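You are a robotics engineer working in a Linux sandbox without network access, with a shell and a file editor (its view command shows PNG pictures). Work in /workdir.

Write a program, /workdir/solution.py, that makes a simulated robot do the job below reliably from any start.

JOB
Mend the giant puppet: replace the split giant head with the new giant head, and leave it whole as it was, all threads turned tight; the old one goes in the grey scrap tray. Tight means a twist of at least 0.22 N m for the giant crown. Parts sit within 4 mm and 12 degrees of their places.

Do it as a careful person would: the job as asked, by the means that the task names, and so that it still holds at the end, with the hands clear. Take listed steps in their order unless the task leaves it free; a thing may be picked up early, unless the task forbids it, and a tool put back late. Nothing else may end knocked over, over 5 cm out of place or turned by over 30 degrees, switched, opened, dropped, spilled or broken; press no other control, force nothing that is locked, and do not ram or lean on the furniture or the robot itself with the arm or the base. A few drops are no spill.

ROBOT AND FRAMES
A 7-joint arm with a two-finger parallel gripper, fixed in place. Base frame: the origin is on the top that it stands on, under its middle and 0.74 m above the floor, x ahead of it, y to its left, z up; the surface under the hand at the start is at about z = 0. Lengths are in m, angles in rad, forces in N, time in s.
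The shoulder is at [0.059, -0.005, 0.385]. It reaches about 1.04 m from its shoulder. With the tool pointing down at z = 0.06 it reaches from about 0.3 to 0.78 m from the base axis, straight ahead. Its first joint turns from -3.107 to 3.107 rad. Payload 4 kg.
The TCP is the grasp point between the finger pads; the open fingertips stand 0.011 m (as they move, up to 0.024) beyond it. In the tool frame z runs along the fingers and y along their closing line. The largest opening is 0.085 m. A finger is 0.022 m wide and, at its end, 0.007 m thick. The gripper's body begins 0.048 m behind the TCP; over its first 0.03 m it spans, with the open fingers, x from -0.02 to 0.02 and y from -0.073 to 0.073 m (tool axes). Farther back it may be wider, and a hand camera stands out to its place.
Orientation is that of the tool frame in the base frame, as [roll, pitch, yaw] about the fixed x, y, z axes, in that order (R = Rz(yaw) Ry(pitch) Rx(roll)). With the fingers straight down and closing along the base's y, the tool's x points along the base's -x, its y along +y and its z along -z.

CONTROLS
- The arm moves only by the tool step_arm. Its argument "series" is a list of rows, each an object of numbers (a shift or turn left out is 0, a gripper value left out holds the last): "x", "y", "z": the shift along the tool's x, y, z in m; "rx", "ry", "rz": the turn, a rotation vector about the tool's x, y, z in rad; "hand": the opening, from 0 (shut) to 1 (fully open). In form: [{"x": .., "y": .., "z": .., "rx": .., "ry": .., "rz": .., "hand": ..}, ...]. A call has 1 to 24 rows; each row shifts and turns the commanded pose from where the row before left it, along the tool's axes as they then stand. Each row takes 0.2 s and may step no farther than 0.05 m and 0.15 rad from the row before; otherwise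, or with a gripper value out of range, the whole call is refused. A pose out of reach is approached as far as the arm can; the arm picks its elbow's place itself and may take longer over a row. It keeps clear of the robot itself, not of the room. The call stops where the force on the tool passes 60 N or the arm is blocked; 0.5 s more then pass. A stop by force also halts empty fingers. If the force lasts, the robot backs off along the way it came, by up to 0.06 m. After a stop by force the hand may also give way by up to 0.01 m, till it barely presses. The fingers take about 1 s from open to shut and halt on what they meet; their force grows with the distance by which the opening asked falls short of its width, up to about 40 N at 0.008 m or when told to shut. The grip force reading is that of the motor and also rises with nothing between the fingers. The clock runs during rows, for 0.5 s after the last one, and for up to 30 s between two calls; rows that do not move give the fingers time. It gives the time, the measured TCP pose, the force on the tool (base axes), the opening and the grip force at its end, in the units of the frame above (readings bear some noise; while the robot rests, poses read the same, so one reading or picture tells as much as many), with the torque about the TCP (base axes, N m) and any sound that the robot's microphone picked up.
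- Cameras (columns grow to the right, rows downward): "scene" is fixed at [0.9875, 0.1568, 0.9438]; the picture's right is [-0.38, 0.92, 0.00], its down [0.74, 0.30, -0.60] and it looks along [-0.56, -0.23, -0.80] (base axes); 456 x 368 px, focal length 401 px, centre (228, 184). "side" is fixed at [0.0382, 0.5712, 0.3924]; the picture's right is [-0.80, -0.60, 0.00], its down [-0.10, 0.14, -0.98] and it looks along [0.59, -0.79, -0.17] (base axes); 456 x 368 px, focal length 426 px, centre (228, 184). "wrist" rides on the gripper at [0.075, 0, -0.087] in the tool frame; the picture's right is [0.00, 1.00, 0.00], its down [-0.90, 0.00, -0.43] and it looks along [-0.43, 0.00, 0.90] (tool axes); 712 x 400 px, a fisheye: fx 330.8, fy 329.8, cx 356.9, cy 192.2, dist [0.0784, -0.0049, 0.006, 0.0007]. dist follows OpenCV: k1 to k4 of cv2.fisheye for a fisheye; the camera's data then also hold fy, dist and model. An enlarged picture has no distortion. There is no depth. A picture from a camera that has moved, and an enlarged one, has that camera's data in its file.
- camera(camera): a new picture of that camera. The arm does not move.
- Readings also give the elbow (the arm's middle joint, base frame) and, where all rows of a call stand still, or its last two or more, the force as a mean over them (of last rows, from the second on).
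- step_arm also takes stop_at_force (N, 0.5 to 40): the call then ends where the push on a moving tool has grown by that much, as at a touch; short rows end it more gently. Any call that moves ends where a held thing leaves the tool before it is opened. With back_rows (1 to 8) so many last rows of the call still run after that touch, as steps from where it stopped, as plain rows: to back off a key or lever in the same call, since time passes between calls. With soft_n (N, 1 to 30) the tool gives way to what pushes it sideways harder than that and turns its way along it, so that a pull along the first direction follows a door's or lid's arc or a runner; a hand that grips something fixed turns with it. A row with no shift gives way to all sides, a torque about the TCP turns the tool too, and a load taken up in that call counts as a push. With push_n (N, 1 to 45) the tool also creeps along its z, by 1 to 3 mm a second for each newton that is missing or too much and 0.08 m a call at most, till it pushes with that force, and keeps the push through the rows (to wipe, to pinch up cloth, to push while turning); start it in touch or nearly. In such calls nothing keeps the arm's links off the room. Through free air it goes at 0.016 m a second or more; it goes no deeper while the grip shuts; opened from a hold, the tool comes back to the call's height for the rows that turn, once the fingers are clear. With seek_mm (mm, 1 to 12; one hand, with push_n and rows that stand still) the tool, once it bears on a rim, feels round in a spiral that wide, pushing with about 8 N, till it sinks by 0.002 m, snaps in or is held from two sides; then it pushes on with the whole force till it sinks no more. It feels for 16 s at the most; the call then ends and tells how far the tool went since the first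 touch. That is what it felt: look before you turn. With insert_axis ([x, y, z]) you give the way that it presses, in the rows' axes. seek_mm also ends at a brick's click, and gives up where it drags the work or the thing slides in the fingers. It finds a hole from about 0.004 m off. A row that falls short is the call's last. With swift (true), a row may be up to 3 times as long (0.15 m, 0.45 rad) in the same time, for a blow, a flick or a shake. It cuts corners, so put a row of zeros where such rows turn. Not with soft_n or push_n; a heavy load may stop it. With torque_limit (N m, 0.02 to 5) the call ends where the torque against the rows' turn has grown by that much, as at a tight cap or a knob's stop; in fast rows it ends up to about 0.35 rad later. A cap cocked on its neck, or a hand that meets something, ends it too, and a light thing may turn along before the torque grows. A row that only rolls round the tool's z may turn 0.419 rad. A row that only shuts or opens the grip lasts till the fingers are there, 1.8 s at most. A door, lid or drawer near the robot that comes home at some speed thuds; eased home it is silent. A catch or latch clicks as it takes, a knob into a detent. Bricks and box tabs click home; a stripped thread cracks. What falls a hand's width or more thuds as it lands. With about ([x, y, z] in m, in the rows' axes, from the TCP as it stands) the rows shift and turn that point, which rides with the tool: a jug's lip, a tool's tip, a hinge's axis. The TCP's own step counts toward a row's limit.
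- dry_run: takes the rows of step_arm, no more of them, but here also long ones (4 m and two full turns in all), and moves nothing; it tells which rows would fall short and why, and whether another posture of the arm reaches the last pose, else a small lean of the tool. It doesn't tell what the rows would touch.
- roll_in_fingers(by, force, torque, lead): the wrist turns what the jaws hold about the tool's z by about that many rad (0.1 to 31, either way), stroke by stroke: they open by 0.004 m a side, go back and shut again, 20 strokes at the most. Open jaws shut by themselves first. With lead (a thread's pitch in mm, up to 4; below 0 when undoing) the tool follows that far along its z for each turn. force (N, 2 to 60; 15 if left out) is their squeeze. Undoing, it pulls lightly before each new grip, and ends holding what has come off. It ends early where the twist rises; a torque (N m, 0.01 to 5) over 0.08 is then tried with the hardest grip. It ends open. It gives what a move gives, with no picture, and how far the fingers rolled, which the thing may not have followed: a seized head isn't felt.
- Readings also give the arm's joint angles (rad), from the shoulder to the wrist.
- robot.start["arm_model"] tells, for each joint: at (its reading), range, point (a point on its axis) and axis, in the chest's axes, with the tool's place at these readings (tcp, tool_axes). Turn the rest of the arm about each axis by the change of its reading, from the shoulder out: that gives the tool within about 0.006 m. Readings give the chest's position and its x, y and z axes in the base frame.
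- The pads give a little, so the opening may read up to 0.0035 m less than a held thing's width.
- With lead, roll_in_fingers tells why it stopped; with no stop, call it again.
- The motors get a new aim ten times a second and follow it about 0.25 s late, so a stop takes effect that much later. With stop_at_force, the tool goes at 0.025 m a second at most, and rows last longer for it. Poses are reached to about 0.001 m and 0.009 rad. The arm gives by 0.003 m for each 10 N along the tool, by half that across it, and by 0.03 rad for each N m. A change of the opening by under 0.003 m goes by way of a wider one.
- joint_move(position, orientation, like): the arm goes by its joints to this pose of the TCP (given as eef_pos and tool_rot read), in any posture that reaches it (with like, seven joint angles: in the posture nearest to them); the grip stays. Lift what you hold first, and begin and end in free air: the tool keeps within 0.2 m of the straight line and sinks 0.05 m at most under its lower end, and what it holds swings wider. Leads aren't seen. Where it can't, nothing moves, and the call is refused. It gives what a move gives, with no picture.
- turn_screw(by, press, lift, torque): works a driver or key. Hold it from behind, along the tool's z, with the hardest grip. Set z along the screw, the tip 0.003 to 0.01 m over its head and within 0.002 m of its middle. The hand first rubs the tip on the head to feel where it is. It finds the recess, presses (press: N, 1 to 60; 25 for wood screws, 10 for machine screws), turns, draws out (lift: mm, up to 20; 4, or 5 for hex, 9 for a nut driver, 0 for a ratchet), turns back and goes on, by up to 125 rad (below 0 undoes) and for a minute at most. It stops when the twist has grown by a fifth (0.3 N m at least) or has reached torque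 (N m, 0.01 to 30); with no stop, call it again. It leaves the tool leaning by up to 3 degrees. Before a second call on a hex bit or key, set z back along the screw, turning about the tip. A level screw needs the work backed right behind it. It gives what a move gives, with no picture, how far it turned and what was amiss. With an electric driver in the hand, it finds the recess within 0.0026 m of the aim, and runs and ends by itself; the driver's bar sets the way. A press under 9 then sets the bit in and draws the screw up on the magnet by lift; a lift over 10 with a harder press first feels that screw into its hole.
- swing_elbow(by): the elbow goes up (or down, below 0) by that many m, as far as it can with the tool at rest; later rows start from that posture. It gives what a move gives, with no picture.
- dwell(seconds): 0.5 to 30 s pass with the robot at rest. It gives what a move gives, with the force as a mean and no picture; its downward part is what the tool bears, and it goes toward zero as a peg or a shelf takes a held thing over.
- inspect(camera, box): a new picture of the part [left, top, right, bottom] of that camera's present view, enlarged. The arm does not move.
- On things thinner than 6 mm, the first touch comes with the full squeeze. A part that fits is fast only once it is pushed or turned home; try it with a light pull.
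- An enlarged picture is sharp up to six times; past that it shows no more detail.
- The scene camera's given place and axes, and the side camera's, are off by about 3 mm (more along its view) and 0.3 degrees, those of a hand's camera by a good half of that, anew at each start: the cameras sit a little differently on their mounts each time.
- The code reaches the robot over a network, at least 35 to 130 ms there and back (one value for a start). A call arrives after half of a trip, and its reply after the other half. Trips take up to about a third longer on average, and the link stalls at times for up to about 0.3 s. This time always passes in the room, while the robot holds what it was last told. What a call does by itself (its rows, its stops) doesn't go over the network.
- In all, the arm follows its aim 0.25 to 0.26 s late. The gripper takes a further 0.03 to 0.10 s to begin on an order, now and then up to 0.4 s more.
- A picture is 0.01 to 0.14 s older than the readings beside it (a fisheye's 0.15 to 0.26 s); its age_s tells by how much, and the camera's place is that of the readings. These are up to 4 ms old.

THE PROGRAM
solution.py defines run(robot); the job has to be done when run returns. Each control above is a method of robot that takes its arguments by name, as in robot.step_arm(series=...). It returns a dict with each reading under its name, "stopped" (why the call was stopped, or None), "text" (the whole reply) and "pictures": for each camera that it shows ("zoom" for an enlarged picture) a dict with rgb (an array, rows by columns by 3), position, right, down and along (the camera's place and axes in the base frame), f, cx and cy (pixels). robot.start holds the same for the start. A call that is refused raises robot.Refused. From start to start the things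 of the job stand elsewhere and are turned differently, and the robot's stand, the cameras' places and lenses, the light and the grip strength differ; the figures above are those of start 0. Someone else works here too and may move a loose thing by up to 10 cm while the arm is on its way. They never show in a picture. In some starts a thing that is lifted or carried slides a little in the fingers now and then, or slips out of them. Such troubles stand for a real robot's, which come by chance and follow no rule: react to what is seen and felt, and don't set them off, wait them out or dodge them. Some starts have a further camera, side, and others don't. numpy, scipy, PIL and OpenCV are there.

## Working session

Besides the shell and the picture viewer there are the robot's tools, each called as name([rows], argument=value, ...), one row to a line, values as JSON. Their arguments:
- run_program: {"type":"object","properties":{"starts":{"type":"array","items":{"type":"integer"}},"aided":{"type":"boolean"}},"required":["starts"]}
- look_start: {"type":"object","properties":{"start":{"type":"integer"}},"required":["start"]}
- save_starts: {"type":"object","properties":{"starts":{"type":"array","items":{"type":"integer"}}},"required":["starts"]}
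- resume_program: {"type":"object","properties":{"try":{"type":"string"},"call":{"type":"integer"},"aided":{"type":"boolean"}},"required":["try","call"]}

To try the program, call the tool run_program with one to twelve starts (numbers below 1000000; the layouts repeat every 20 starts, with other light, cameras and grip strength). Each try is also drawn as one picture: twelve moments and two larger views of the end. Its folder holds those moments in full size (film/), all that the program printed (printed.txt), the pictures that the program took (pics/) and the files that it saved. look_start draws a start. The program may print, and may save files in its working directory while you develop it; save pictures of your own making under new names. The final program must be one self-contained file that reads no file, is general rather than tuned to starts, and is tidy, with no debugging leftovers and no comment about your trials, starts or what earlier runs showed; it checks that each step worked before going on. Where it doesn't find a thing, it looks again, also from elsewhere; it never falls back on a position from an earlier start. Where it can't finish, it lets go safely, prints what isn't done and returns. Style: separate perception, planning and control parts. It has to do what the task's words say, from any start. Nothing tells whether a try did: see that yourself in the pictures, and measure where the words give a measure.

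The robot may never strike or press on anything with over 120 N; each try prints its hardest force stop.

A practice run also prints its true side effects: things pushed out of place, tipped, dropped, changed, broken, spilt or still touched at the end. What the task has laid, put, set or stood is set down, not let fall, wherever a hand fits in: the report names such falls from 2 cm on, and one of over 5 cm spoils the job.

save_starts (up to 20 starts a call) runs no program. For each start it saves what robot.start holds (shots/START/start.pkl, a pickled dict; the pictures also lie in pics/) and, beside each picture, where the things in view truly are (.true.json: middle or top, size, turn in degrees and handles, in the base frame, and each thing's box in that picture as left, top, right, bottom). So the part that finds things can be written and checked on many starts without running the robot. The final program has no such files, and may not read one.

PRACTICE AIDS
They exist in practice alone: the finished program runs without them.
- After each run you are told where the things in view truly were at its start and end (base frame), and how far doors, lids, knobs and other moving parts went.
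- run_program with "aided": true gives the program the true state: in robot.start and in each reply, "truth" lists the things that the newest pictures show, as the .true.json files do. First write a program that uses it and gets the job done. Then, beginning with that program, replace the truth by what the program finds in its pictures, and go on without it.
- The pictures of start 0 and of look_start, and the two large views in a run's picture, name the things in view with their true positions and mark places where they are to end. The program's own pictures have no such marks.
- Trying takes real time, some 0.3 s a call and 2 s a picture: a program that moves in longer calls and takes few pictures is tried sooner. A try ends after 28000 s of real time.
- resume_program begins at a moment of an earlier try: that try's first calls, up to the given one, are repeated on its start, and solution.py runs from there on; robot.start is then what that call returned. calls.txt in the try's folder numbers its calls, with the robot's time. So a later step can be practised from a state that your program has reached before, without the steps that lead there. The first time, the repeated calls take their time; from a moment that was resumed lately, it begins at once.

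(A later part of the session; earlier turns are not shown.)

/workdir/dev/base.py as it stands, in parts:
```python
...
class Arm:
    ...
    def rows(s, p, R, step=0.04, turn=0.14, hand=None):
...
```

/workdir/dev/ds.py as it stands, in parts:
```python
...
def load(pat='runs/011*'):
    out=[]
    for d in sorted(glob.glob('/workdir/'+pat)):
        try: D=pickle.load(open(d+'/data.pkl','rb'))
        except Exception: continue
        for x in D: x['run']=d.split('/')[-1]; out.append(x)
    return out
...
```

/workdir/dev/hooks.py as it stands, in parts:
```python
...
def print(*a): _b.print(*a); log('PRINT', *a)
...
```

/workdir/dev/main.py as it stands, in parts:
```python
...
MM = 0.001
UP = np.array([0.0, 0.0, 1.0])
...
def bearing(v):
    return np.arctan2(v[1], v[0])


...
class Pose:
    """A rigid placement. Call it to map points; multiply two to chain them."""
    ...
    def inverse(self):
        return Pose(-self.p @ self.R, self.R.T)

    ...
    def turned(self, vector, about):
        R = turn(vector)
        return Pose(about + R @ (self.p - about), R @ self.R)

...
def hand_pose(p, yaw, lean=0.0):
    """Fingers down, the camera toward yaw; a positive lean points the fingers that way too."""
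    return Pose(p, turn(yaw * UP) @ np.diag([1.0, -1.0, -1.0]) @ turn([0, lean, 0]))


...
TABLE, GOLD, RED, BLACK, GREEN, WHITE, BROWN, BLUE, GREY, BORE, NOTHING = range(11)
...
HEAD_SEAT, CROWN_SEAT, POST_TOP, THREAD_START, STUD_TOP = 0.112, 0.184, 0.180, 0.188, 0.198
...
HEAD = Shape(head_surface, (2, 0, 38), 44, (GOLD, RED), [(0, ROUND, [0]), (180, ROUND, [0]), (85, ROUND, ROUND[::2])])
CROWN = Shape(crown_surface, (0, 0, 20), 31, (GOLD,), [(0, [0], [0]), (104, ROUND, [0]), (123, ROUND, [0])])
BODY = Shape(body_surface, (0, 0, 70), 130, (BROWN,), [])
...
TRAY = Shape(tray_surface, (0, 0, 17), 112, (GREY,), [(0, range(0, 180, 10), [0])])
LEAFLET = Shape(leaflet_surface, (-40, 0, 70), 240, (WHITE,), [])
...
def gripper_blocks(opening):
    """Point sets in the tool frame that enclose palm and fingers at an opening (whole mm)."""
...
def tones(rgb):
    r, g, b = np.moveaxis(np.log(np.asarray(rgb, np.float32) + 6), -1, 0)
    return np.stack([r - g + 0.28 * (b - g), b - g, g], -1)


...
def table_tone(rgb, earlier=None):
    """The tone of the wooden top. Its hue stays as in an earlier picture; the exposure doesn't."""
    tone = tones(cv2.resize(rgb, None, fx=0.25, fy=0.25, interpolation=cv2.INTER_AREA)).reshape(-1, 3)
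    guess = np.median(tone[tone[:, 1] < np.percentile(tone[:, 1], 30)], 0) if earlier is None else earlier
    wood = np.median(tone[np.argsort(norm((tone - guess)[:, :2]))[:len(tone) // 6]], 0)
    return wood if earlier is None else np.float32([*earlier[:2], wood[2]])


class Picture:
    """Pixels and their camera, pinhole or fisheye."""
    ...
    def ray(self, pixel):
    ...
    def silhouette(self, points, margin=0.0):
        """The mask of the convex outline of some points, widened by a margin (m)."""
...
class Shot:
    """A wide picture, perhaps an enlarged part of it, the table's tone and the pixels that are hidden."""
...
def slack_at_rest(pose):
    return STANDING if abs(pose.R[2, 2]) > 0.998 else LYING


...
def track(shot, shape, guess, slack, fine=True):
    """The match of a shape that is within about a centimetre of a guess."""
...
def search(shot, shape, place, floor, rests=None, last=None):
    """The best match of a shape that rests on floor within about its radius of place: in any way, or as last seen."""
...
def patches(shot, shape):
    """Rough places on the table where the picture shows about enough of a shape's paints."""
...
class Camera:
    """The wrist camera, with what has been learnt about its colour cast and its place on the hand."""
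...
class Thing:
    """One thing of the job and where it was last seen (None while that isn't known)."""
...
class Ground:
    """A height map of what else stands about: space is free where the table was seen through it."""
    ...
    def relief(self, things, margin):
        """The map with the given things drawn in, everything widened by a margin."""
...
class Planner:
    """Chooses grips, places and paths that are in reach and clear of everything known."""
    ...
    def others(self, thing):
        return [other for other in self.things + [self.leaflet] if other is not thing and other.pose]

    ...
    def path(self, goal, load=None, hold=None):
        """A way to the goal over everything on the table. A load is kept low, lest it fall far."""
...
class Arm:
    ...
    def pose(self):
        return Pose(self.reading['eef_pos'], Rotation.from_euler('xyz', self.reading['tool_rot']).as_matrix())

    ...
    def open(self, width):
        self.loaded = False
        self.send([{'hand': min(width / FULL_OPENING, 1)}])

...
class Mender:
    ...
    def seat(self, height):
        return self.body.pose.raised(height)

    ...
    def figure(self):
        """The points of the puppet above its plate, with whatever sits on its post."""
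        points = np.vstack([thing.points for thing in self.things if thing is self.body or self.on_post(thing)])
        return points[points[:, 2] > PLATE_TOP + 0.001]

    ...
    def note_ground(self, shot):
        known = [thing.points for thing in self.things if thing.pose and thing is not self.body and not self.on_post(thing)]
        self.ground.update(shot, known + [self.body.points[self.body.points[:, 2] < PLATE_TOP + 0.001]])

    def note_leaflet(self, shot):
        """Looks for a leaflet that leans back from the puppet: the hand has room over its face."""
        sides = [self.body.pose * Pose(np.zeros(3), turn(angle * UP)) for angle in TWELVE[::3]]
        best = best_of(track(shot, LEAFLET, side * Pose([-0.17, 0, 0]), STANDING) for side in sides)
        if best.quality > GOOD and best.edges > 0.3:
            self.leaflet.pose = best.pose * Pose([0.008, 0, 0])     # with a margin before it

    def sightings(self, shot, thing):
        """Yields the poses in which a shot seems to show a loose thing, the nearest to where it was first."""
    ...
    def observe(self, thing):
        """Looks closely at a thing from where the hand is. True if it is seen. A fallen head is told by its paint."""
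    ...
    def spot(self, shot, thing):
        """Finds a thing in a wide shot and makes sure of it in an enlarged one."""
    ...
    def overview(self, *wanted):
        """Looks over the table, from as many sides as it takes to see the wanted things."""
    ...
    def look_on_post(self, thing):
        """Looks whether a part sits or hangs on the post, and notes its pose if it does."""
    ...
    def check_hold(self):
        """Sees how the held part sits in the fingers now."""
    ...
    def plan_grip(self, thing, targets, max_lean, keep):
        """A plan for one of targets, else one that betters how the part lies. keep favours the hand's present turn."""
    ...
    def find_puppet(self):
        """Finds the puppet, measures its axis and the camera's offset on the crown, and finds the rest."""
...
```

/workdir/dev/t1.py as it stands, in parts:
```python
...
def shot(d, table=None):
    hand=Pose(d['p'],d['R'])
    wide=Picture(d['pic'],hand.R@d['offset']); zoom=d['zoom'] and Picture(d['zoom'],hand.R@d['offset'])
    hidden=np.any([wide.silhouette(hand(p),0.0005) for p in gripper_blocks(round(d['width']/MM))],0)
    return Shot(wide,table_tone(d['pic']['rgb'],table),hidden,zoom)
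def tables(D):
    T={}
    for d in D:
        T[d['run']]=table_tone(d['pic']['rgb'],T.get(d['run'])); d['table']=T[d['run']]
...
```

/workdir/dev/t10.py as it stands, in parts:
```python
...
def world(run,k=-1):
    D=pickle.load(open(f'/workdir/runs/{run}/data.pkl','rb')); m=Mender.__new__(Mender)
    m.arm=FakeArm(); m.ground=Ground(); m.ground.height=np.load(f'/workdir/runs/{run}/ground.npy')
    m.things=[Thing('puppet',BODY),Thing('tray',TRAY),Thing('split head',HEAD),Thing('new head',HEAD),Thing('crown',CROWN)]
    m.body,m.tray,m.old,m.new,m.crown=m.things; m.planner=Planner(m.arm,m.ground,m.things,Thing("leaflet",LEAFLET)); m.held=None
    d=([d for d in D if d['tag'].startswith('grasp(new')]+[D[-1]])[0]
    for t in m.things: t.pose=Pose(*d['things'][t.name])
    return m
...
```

View /workdir/dev/m.png

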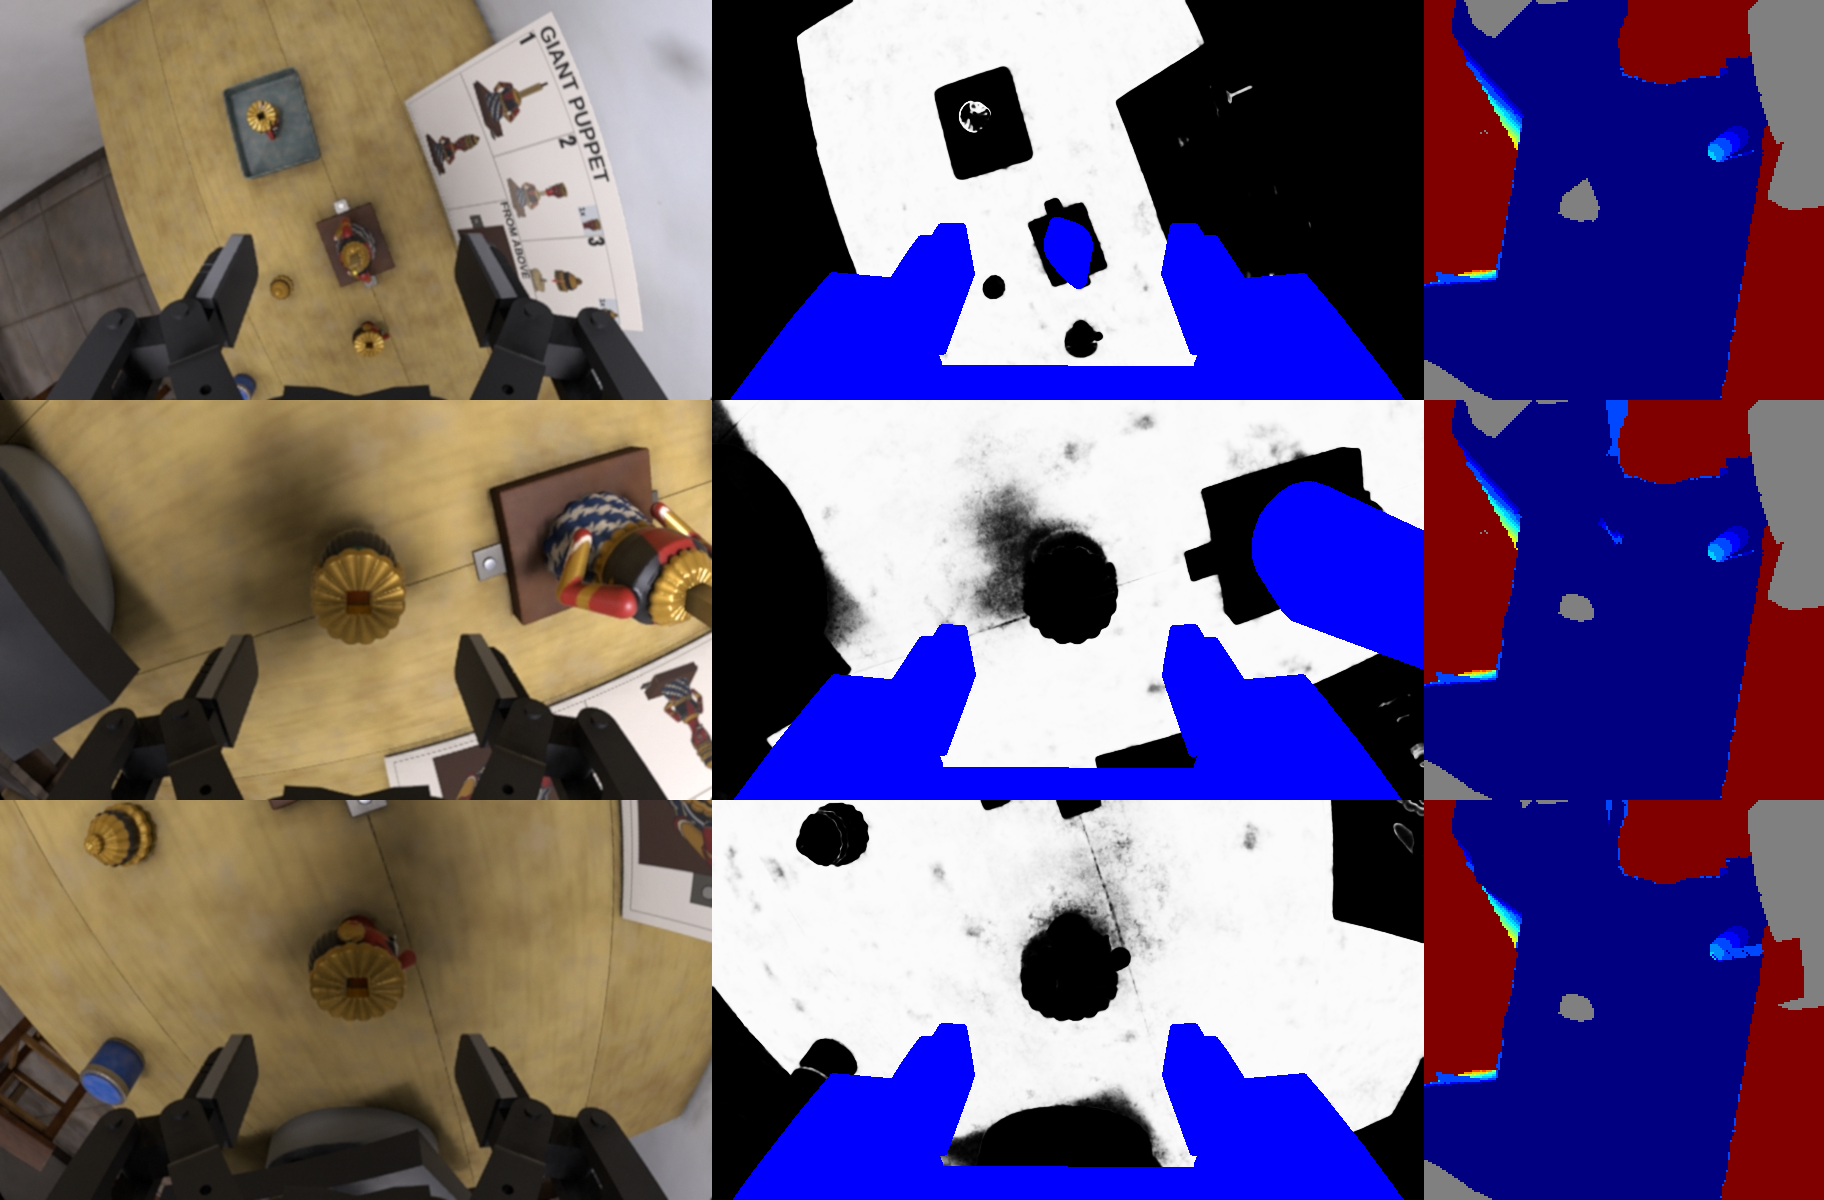

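```bash
cd /workdir/dev; cat > g8.py <<'E'
import sys, glob, json, numpy as np, cv2
from main import *
def pic(path):
    d=json.load(open(path[:-4]+'.json')); d['rgb']=cv2.imread(path)[...,::-1].copy()
    return {k:(np.array(v) if isinstance(v,list) else v) for k,v in d.items()}
run=sys.argv[1]; table=None; rows=[]
for p in sorted(glob.glob(f'/workdir/runs/{run}/pics/*wrist.png'))[1:]:
    d=pic(p); table=table_tone(d['rgb'],table); n=int(p.split('/')[-1][:3])
    if n in map(int,sys.argv[2:]):
        s=Shot(Picture(d,0),table,np.zeros((400,712),bool))
        rows.append(np.hstack([d['rgb'][...,::-1],np.dstack([s.odds[...,TABLE]*255]*3).astype(np.uint8)])); print(n,table,d['position'])
cv2.imwrite('m.png',np.vstack(rows))
E
python g8.py 026_start1006 299 304 309 311
```

```text
299 [ 0.06320095 -0.4320326   4.804021  ] [ 0.4188 -0.4056  0.273 ]
304 [ 0.06320095 -0.4320326   4.828314  ] [ 0.4219 -0.3853  0.3392]
309 [ 0.06320095 -0.4320326   4.787492  ] [ 0.4401 -0.3756  0.5895]
311 [ 0.06320095 -0.4320326   4.8121843 ] [ 0.4401 -0.3756  0.5895]
```

View /workdir/dev/m.png

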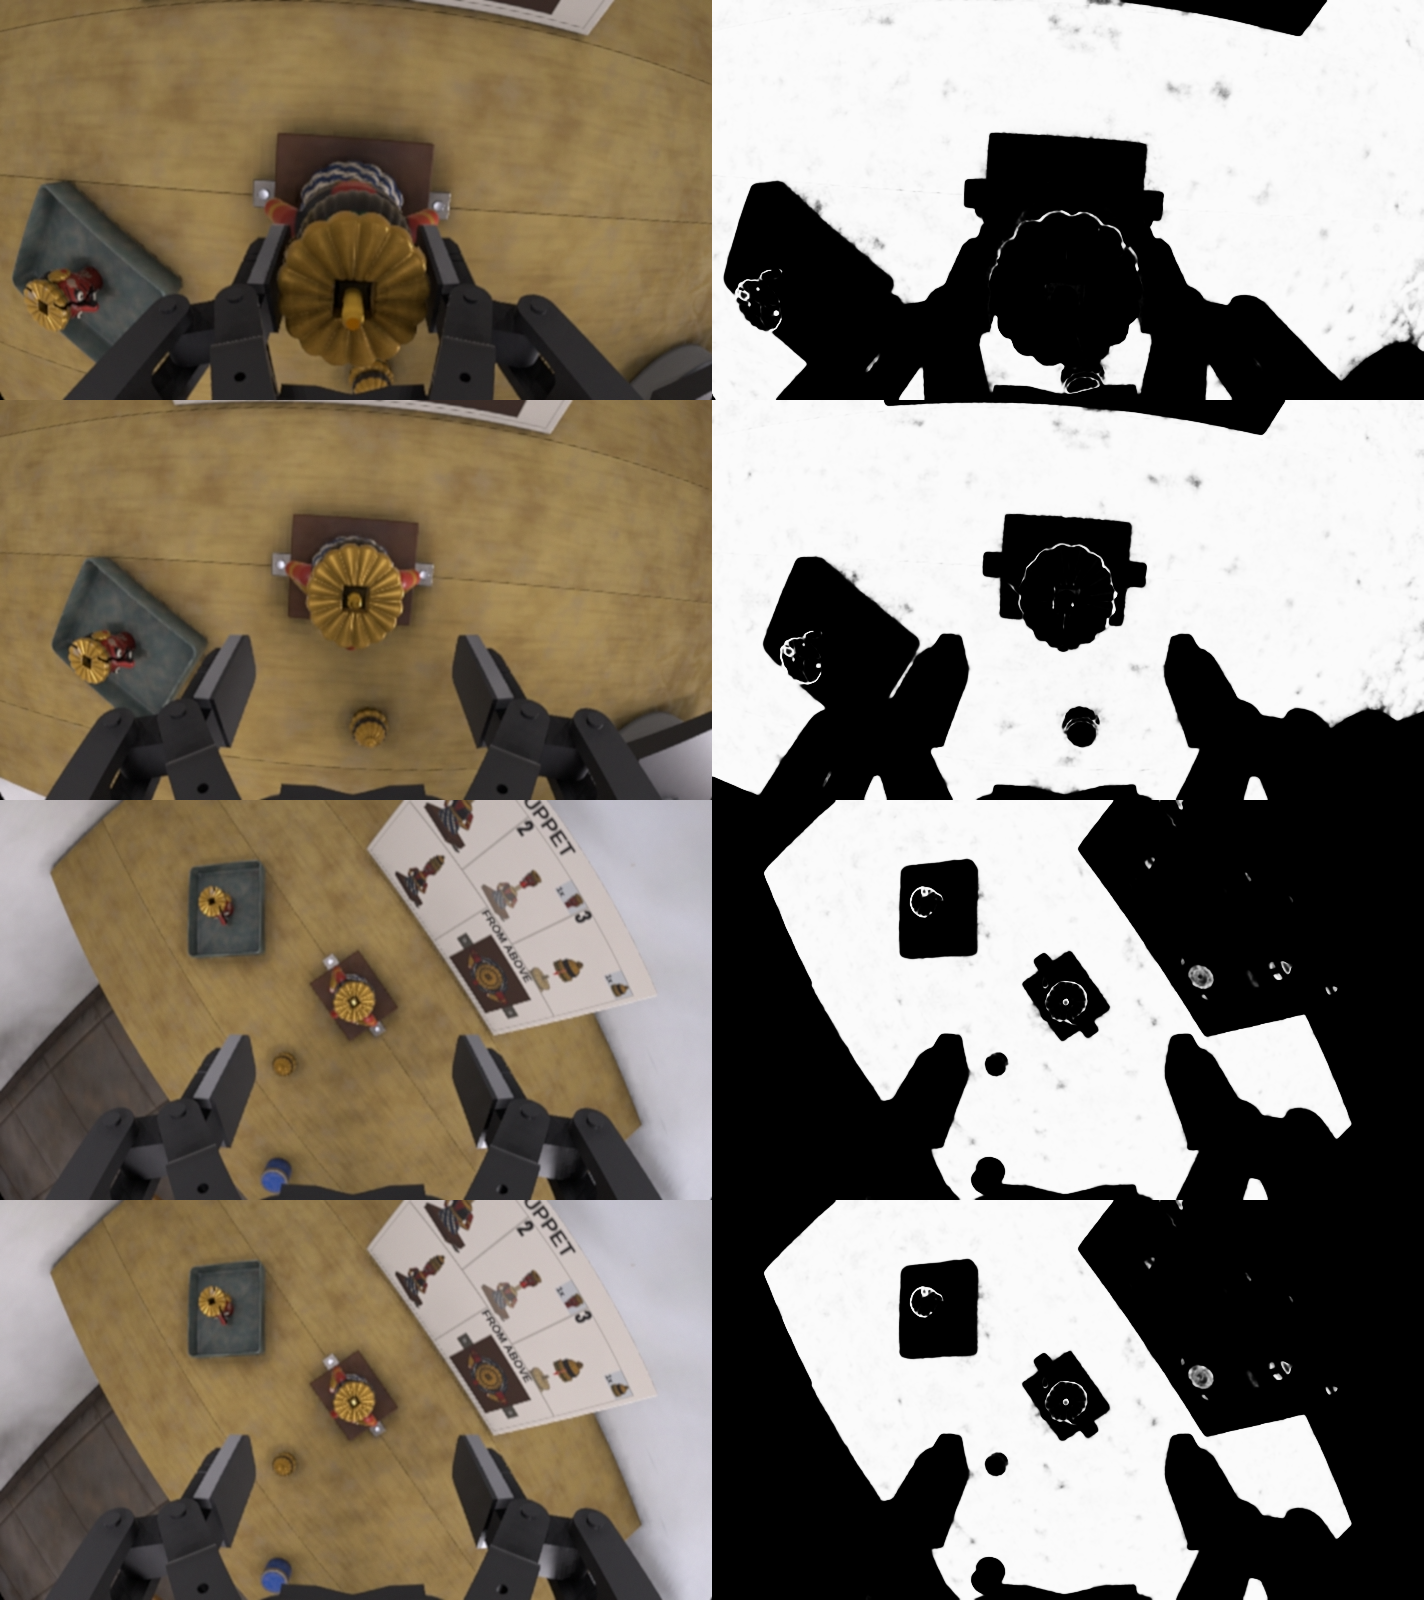

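```bash
cd /workdir/dev; cat ../runs/026_start1006/pics/312_zoom.json; cat > g9.py <<'E'
import sys, glob, json, os, numpy as np, cv2, pickle
from main import *
from t10 import FakeArm
np.set_printoptions(precision=3,suppress=True)
def pic(path):
    d=json.load(open(path[:-4]+'.json')); d['rgb']=cv2.imread(path)[...,::-1].copy()
    return {k:(np.array(v) if isinstance(v,list) else v) for k,v in d.items()}
D=pickle.load(open('../runs/027_start1006/data.pkl','rb')); d0=D[0]
mount=Pose(d0['p'],d0['R']).inverse()*Picture(d0['pic'],0).pose
run='026_start1006'; table=None; S={}
for p in sorted(glob.glob(f'/workdir/runs/{run}/pics/*wrist.png'))[1:]:
    d=pic(p); table=table_tone(d['rgb'],table); n=int(p.split('/')[-1][:3])
    hand=Picture(d,0).pose*mount.inverse(); off=hand.R@np.array([1.1,1.3,-3.7])*MM*(n>38)
    wide=Picture(d,off); zp=p.replace('%03d_wrist'%n,'%03d_zoom'%(n+1))
    hidden=np.any([wide.silhouette(hand(q),0.0005) for q in gripper_blocks(78)],0)
    S[n]=Shot(wide,table,hidden,Picture(pic(zp),off) if os.path.exists(zp) else None)
    print(n,hand.p,S[n].zoom is not None)
for n in (309,311):
    m=search(S[n],CROWN,np.array([0.42,-0.181,0]),0); print(n,m.pose.p,np.degrees(m.pose.tilt),m[1:])
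    m=track(S[n],CROWN,m.pose,slack_at_rest(m.pose)); print(n,m.pose.p,np.degrees(m.pose.tilt),m[1:])
    print(patches(S[n],CROWN))
z=S[311].zoom; ray=z.ray(z.size/2); print('zoom at',z.pose.p+ray*(0.02-z.pose.p[2])/ray[2])
E
python g9.py
```

```text
{"position": [0.4401, -0.3756, 0.5895], "right": [-0.6934, -0.7205, 0.0016], "down": [-0.7201, 0.6932, 0.0293], "along": [-0.0222, 0.0192, -0.9996], "f": 2656.1, "cx": 973.5, "cy": -246.4, "age_s": 0.212}4 [ 0.259 -0.462  0.48 ] False
8 [ 0.418 -0.351  0.479] False
10 [ 0.418 -0.351  0.479] True
15 [ 0.352 -0.212  0.479] False
19 [ 0.472 -0.073  0.48 ] False
21 [ 0.472 -0.073  0.48 ] True
27 [ 0.425 -0.357  0.274] True
32 [ 0.425 -0.358  0.274] True
37 [ 0.424 -0.358  0.274] True
41 [ 0.421 -0.358  0.329] True
171 [ 0.423 -0.359  0.219] True
175 [ 0.423 -0.36   0.229] True
183 [ 0.421 -0.181  0.046] True
188 [ 0.421 -0.181  0.024] True
195 [ 0.423 -0.358  0.32 ] True
200 [ 0.416 -0.352  0.48 ] False
202 [ 0.416 -0.352  0.481] True
209 [ 0.425 -0.349  0.239] True
217 [ 0.422 -0.359  0.172] True
223 [ 0.422 -0.358  0.265] True
229 [ 0.703 -0.299  0.114] True
232 [ 0.703 -0.299  0.114] True
237 [ 0.702 -0.299  0.065] True
243 [ 0.693 -0.294  0.134] True
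247 [ 0.417 -0.351  0.481] False
250 [ 0.417 -0.351  0.481] True
257 [ 0.268 -0.13   0.128] True
266 [ 0.25  -0.142  0.06 ] True
271 [ 0.249 -0.142  0.071] True
277 [ 0.422 -0.361  0.267] True
282 [ 0.422 -0.36   0.258] True
286 [ 0.423 -0.359  0.238] True
293 [ 0.423 -0.36   0.239] True
299 [ 0.422 -0.36   0.169] True
304 [ 0.425 -0.339  0.235] True
309 [ 0.416 -0.353  0.48 ] False
311 [ 0.416 -0.353  0.48 ] True
309 [ 0.422 -0.191  0.029] 127.0055782617865 (np.float64(0.6967137755547688), np.float32(0.9864159), np.float64(0.2971110547357317))
309 [ 0.422 -0.188  0.026] 134.25545620185594 (np.float64(0.9035647980773733), np.float32(0.98590004), np.float64(0.44251277391119653))
[array([ 0.416, -0.351,  0.03 ]), array([ 0.722, -0.291,  0.03 ]), array([ 0.421, -0.185,  0.03 ]), array([ 0.463, -0.347,  0.03 ]), array([ 0.271, -0.552,  0.03 ])]
311 [ 0.422 -0.179 -0.   ] 0.00018421539032948653 (np.float64(0.9886049111056744), np.float32(0.9801421), np.float64(0.9037299970709473))
311 [ 0.422 -0.179  0.   ] 0.001136670318300717 (np.float64(0.982043054946428), np.float32(0.9802968), np.float64(0.9055918239914963))
[array([ 0.416, -0.351,  0.03 ]), array([ 0.721, -0.291,  0.03 ]), array([ 0.421, -0.186,  0.03 ]), array([ 0.463, -0.347,  0.03 ]), array([ 0.272, -0.552,  0.03 ])]
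zoom at [ 0.425 -0.178  0.02 ]
```

View /workdir/runs/026_start1006/pics/312_zoom.png

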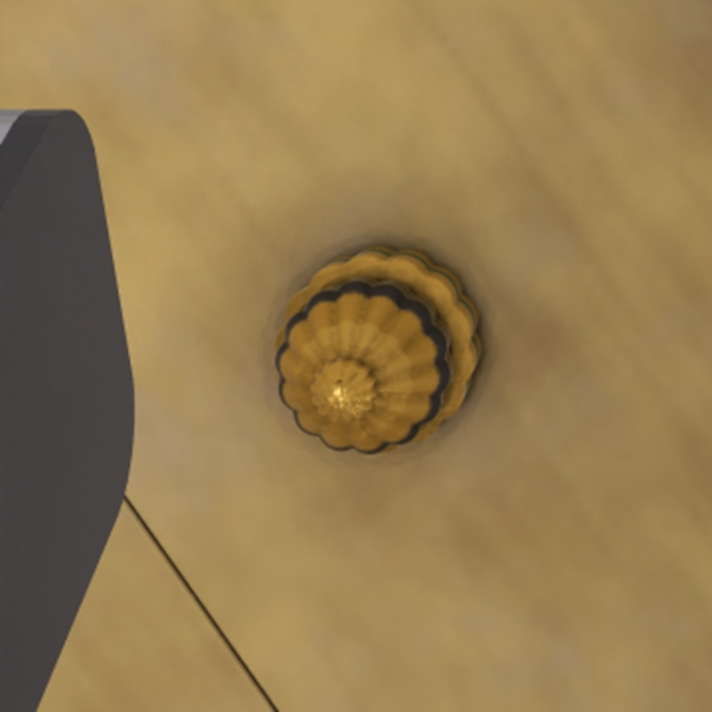

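```bash
cd /workdir/dev; cat >> g9.py <<'E'
from t10 import world
import copy
m=world('027_start1006'); m.leaflet=m.planner.leaflet; m.ground.height[:]=np.nan
T={t.name:t.pose for t in m.things}; print({k:v.p for k,v in T.items()})
def cover(n,fig=True):
    s=copy.copy(S[n]); s.hidden=s.hidden|s.wide.silhouette(m.figure(),0.004); return s
m.old.pose,m.crown.pose=m.seat(HEAD_SEAT),m.seat(CROWN_SEAT); m.new.pose=None
for n in (8,10,15,19,21,27,32,37):
    if n==21: m.new.pose=T['new head']
    s=cover(n)
    if not m.leaflet.pose: m.note_leaflet(s); print('leaflet',n,m.leaflet.pose and (m.leaflet.pose.p,np.degrees(bearing(m.leaflet.pose.R[:,0])),np.degrees(m.leaflet.pose.tilt)))
    m.note_ground(s)
m.crown.pose=T['crown']
for n in (200,202):
    s=cover(n); p=next(m.sightings(s,m.crown),m.crown.pose); m.crown.pose=p; print(n,'crown',p.p,np.degrees(p.tilt)); m.note_ground(s)
m.old.pose=T['split head']
for n in (243,247,250,257):
    s=cover(n)
    if n==247: p=next(m.sightings(s,m.crown),m.crown.pose); m.crown.pose=p; print(n,'crown',p.p,np.degrees(p.tilt))
    m.note_ground(s)
m.new.pose=m.seat(HEAD_SEAT)
s=cover(309)
for t in (m.tray,m.old):
    t.pose=next(m.sightings(s,t),t.pose); print(t.name,t.pose.p,np.degrees(t.pose.tilt))
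m.look=lambda thing=None: cover(311)
print(m.spot(s,m.crown), m.crown.pose.p, np.degrees(m.crown.pose.tilt))
m.note_ground(s)
g=m.ground.relief(m.planner.others(None),0); cv2.imwrite('m.png',cv2.resize(cv2.applyColorMap((g/0.3*255).clip(0,255).astype(np.uint8), cv2.COLORMAP_JET),None,fx=2,fy=2,interpolation=0))
m.arm.aim=hand_pose([0.416,-0.353,0.48],-0.77,0.42)
pl=m.plan_grip(m.crown,[(0,m.seat(THREAD_START).turned(a*UP,m.body.pose.p)) for a in range(6)],0.1,0); print(pl.hand.p,pl.purpose)
E
python g9.py | tail -22
```

```text
286 [ 0.423 -0.359  0.238] True
293 [ 0.423 -0.36   0.239] True
299 [ 0.422 -0.36   0.169] True
304 [ 0.425 -0.339  0.235] True
309 [ 0.416 -0.353  0.48 ] False
311 [ 0.416 -0.353  0.48 ] True
309 [ 0.422 -0.191  0.029] 127.0055782617865 (np.float64(0.6967137755547688), np.float32(0.9864159), np.float64(0.2971110547357317))
309 [ 0.422 -0.188  0.026] 134.25545620185594 (np.float64(0.9035647980773733), np.float32(0.98590004), np.float64(0.44251277391119653))
[array([ 0.416, -0.351,  0.03 ]), array([ 0.722, -0.291,  0.03 ]), array([ 0.421, -0.185,  0.03 ]), array([ 0.463, -0.347,  0.03 ]), array([ 0.271, -0.552,  0.03 ])]
311 [ 0.422 -0.179 -0.   ] 0.00018421539032948653 (np.float64(0.9886049111056744), np.float32(0.9801421), np.float64(0.9037299970709473))
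311 [ 0.422 -0.179  0.   ] 0.001136670318300717 (np.float64(0.982043054946428), np.float32(0.9802968), np.float64(0.9055918239914963))
[array([ 0.416, -0.351,  0.03 ]), array([ 0.721, -0.291,  0.03 ]), array([ 0.421, -0.186,  0.03 ]), array([ 0.463, -0.347,  0.03 ]), array([ 0.272, -0.552,  0.03 ])]
zoom at [ 0.425 -0.178  0.02 ]
{'puppet': array([ 0.423, -0.359,  0.   ]), 'tray': array([ 0.701, -0.297, -0.   ]), 'split head': array([ 0.705, -0.297,  0.004]), 'new head': array([ 0.249, -0.143, -0.001]), 'crown': array([ 0.423, -0.177, -0.   ])}
leaflet 8 (array([ 0.399, -0.518, -0.   ]), np.float64(80.41135423443818), np.float64(0.004715851022336444))
200 crown [ 0.422 -0.179 -0.   ] 0.0010204463201463853
202 crown [ 0.422 -0.179 -0.   ] 0.0004855157830315881
247 crown [ 0.423 -0.179 -0.   ] 0.0009642952863569815
tray [ 0.701 -0.297 -0.   ] 0.0006090889647080758
split head [ 0.705 -0.297  0.004] 0.0010646728533061168
True [ 0.422 -0.179  0.   ] 0.0007193158240902794
[ 0.422 -0.179  0.025] 0
```

```bash
cd /workdir/dev; cat > g10.py <<'E'
from t1 import *
import pickle
np.set_printoptions(precision=2,suppress=True)
run='027_start1002'
D=pickle.load(open(f'/workdir/runs/{run}/data.pkl','rb'))
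for d in D: d['run']=run
tables(D)
d=[d for d in D if d['n']==226][0]; s=shot(d,d['table']); t=tones(cv2.GaussianBlur(s.wide.rgb,(0,0),0.8))-s.table
for x,y in [(290,120),(295,200),(320,135),(340,125),(130,215),(200,100),(450,100),(360,220),(340,190)]:
    print(x,y,t[y-2:y+3,x-2:x+3].mean((0,1)),s.odds[y-2:y+3,x-2:x+3].mean((0,1)))
E
python g10.py
cat >> g9.py <<'E'
rng=np.random.default_rng(0)
for k in range(24):
    dp=rng.normal(0,0.003,3)*(1,1,0.5); up=Pose(np.array([0.421,-0.181,0])+dp*(1,1,0))
    m.crown.pose=up; a=next(m.sightings(s,m.crown)); m.crown.pose=a; m.ground.update=lambda *a:None; ok=m.observe(m.crown)
    print(dp,'wide %.0f'%np.degrees(a.tilt),'close %.0f'%np.degrees(m.crown.pose.tilt),ok)
E
python g9.py | tail -24
```

```text
290 120 [ 0.04 -0.09 -0.95] [0.18 0.41 0.   0.38 0.03 0.   0.   0.   0.   0.58]
295 200 [ 0.03 -0.1  -0.88] [0.24 0.43 0.   0.29 0.03 0.   0.   0.   0.   0.49]
320 135 [ 0.02 -0.13 -1.2 ] [0.04 0.49 0.   0.45 0.02 0.   0.   0.   0.   0.75]
340 125 [ 0.01 -0.06 -1.04] [0.37 0.24 0.   0.35 0.02 0.   0.   0.   0.   0.45]
130 215 [ 0.01 -0.03 -1.13] [0.33 0.18 0.   0.47 0.02 0.   0.   0.   0.   0.51]
200 100 [ 0.02 -0.02 -0.25] [0.97 0.02 0.   0.   0.   0.   0.   0.   0.   0.01]
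450 100 [-0.   -0.    0.13] [0.99 0.01 0.   0.   0.   0.   0.   0.   0.   0.  ]
360 220 [ 0.02 -0.36 -0.79] [0.   0.94 0.   0.06 0.01 0.   0.   0.   0.   0.46]
340 190 [ 0.02 -0.31 -0.59] [0.   0.97 0.   0.02 0.01 0.   0.   0.   0.   0.42]
[ 0.    -0.     0.001] wide 0 close 0 True
[ 0.    -0.002  0.001] wide 0 close 0 True
[ 0.004  0.003 -0.001] wide 0 close 0 True
[-0.004 -0.002  0.   ] wide 0 close 0 True
[-0.007 -0.001 -0.002] wide 0 close 0 True
[-0.002 -0.002 -0.   ] wide 0 close 0 True
[ 0.001  0.003 -0.   ] wide 0 close 0 True
[ 0.004 -0.002  0.001] wide 0 close 0 True
[ 0.003  0.    -0.001] wide 0 close 0 True
[-0.003 -0.001  0.   ] wide 0 close 0 True
[-0.003 -0.001 -0.   ] wide 0 close 0 True
[0.002 0.001 0.001] wide 0 close 0 True
[-0.002 -0.     0.001] wide 0 close 0 True
[ 0.004 -0.004  0.002] wide 0 close 0 True
[0.004 0.002 0.   ] wide 0 close 0 True
[-0.001  0.004  0.003] wide 0 close 0 True
[0.005 0.004 0.001] wide 0 close 0 True
[-0.004 -0.     0.001] wide 0 close 0 True
[-0.004  0.001  0.001] wide 0 close 0 True
[ 0.002 -0.004 -0.001] wide 0 close 0 True
[-0.001 -0.004  0.003] wide 0 close 0 True
[-0.001  0.001 -0.   ] wide 0 close 0 True
[0.005 0.004 0.001] wide 0 close 0 True
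[-0.007  0.     0.001] wide 0 close 0 True
```

```bash
cd /workdir/dev; cat > g11.py <<'E'
import sys, glob, json, os, numpy as np, cv2, pickle
import main as M
from main import *
np.set_printoptions(precision=4,suppress=True)
def pic(path):
    d=json.load(open(path[:-4]+'.json')); d['rgb']=cv2.imread(path)[...,::-1].copy()
    return {k:(np.array(v) if isinstance(v,list) else v) for k,v in d.items()}
D=pickle.load(open('../runs/027_start1006/data.pkl','rb')); d0=D[0]
mount=Pose(d0['p'],d0['R']).inverse()*Picture(d0['pic'],0).pose
run='/workdir/runs/026_start1006/pics/'
W=sorted(int(os.path.basename(p)[:3]) for p in glob.glob(run+'*wrist.png'))[1:]
class R:
    n=None; queue=list(W); Refused=KeyError
    start={'pictures':{'scene':pic(run+'000_scene.png')}}
    def camera(s,camera): return {'pictures':{'wrist':pic(run+'%03d_wrist.png'%s.n)}}
    def inspect(s,camera,box): return {'pictures':{'zoom':pic(run+'%03d_zoom.png'%(s.n+1))}}
class A:
    shoulder=np.array([0.0587,-0.0055,0.385]); width=0.0854; wound=False
    def rest(s):
        r.n=r.queue.pop(0); s.at(r.n); print(' pic',r.n)
    def at(s,n): s.pose=s.aim=Picture(pic(run+'%03d_wrist.png'%n),0).pose*mount.inverse()
    def jump(s,g): pass
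    def unwind(s): pass
    def can_follow(s,p): print('dry'); return True
r=R(); m=Mender.__new__(Mender); m.robot,m.arm,m.ground=r,A(),Ground(); m.camera=Camera(r,m.arm)
m.things=[Thing('puppet',BODY),Thing('tray',TRAY),Thing('split head',HEAD),Thing('new head',HEAD),Thing('crown',CROWN)]
m.body,m.tray,m.old,m.new,m.crown=m.things; m.leaflet=Thing('leaflet',LEAFLET); m.planner=Planner(m.arm,m.ground,m.things,m.leaflet); m.held=m.hold=None; m.facing=np.eye(3)
m.travel=lambda g: m.arm.at(r.queue[0])
def st():
    for t in m.things+[m.leaflet]: print('   ',t.name,t.pose and (t.pose.p,round(np.degrees(t.pose.tilt)),round(np.degrees(bearing(t.pose.R[:,0])))))
def skip(n):
    while r.queue[0]<n: r.queue.pop(0)
    m.arm.at(n)
m.find_puppet(); st(); print(m.camera.offset)
skip(188); m.arm.width=0.043; m.held=m.crown; m.hold=m.arm.pose.inverse()*Pose([0.421,-0.181,0]); m.check_hold(); m.held=None; m.arm.width=0.068
m.look_on_post(m.old); m.overview(m.tray); st()
skip(229); m.arm.width=0.05; m.held=m.old; m.hold=m.arm.pose.inverse()*Pose([0.703,-0.299,0.054]); m.old.pose=m.seat(HEAD_SEAT); m.observe(m.tray); m.held=None
skip(243); m.arm.width=0.078; m.old.pose=Pose([0.703,-0.299,0.004]); m.observe(m.old); m.overview(m.new); m.observe(m.new); st()
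skip(304); m.new.pose=m.seat(HEAD_SEAT); m.observe(m.new); m.overview(m.crown); st()
g=m.ground.relief(m.planner.others(None),0); cv2.imwrite('m.png',cv2.resize(cv2.applyColorMap((g/0.3*255).clip(0,255).astype(np.uint8), cv2.COLORMAP_JET),None,fx=2,fy=2,interpolation=0))
pl=m.plan_grip(m.crown,[(0,m.seat(THREAD_START).turned(a*UP,m.body.pose.p)) for a in range(6)],0.1,0); print(pl.hand.p,pl.purpose)
E
python g11.py
```

```text
 pic 4
 pic 8
 pic 10
 pic 15
 pic 19
 pic 21
 pic 27
 pic 32
 pic 37
 pic 41
    puppet (array([ 0.4224, -0.3586,  0.    ]), 0, 81)
    tray (array([ 0.6993, -0.298 , -0.0006]), 0, 138)
    split head (array([ 0.4224, -0.3586,  0.112 ]), 0, 81)
    new head (array([ 0.2523, -0.14  , -0.0004]), 0, 32)
    crown (array([ 0.4224, -0.3586,  0.184 ]), 0, 81)
    leaflet (array([ 0.3993, -0.5182, -0.    ]), 0, 80)
[ 0.0009  0.0012 -0.0037]
 pic 188
 pic 195
 pic 200
 pic 202
    puppet (array([ 0.4224, -0.3586,  0.    ]), 0, 81)
    tray (array([ 0.6998, -0.2978, -0.0004]), 0, 138)
    split head (array([ 0.423 , -0.3584,  0.1103]), 0, 81)
    new head (array([ 0.2511, -0.1408, -0.    ]), 0, 30)
    crown (array([ 0.4219, -0.1788, -0.0007]), 1, 1)
    leaflet (array([ 0.3993, -0.5182, -0.    ]), 0, 80)
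 pic 229
 pic 243
 pic 247
 pic 250
 pic 257
    puppet (array([ 0.4224, -0.3586,  0.    ]), 0, 81)
    tray (array([ 0.7002, -0.2972, -0.0002]), 0, 138)
    split head (array([ 0.7049, -0.2968,  0.004 ]), 0, 155)
    new head (array([ 0.2497, -0.1423, -0.0007]), 0, 32)
    crown (array([ 0.4227, -0.1786, -0.0007]), 1, 1)
    leaflet (array([ 0.3993, -0.5182, -0.    ]), 0, 80)
 pic 304
 pic 309
 pic 311
    puppet (array([ 0.4224, -0.3586,  0.    ]), 0, 81)
    tray (array([ 0.7004, -0.2973, -0.    ]), 0, 138)
    split head (array([ 0.7051, -0.2969,  0.004 ]), 0, 154)
    new head (array([ 0.4207, -0.3602,  0.1118]), 2, 81)
    crown (array([ 0.422 , -0.1786,  0.    ]), 0, -3)
    leaflet (array([ 0.3993, -0.5182, -0.    ]), 0, 80)
dry
[ 0.422  -0.1786  0.0245] 0
```

```bash
cd /workdir/dev; cat >> g11.py <<'E'
import time
for z in (-0.0005,-0.0008):
    m.crown.pose.p[2]=z; t0=time.process_time()
    try: pl=m.plan_grip(m.crown,[(0,m.seat(THREAD_START).turned(a*UP,m.body.pose.p)) for a in range(6)],0.1,0); print(z,pl.hand.p,pl.purpose)
    except Impossible as e: print(z,e,time.process_time()-t0)
E
python g11.py | tail -4
```

```text
[ 0.422  -0.1786  0.0245] 0
dry
-0.0005 [ 0.422  -0.1786  0.024 ] 0
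-0.0008 the crown lies where the hand cannot get at it 2.5384724619999943
```

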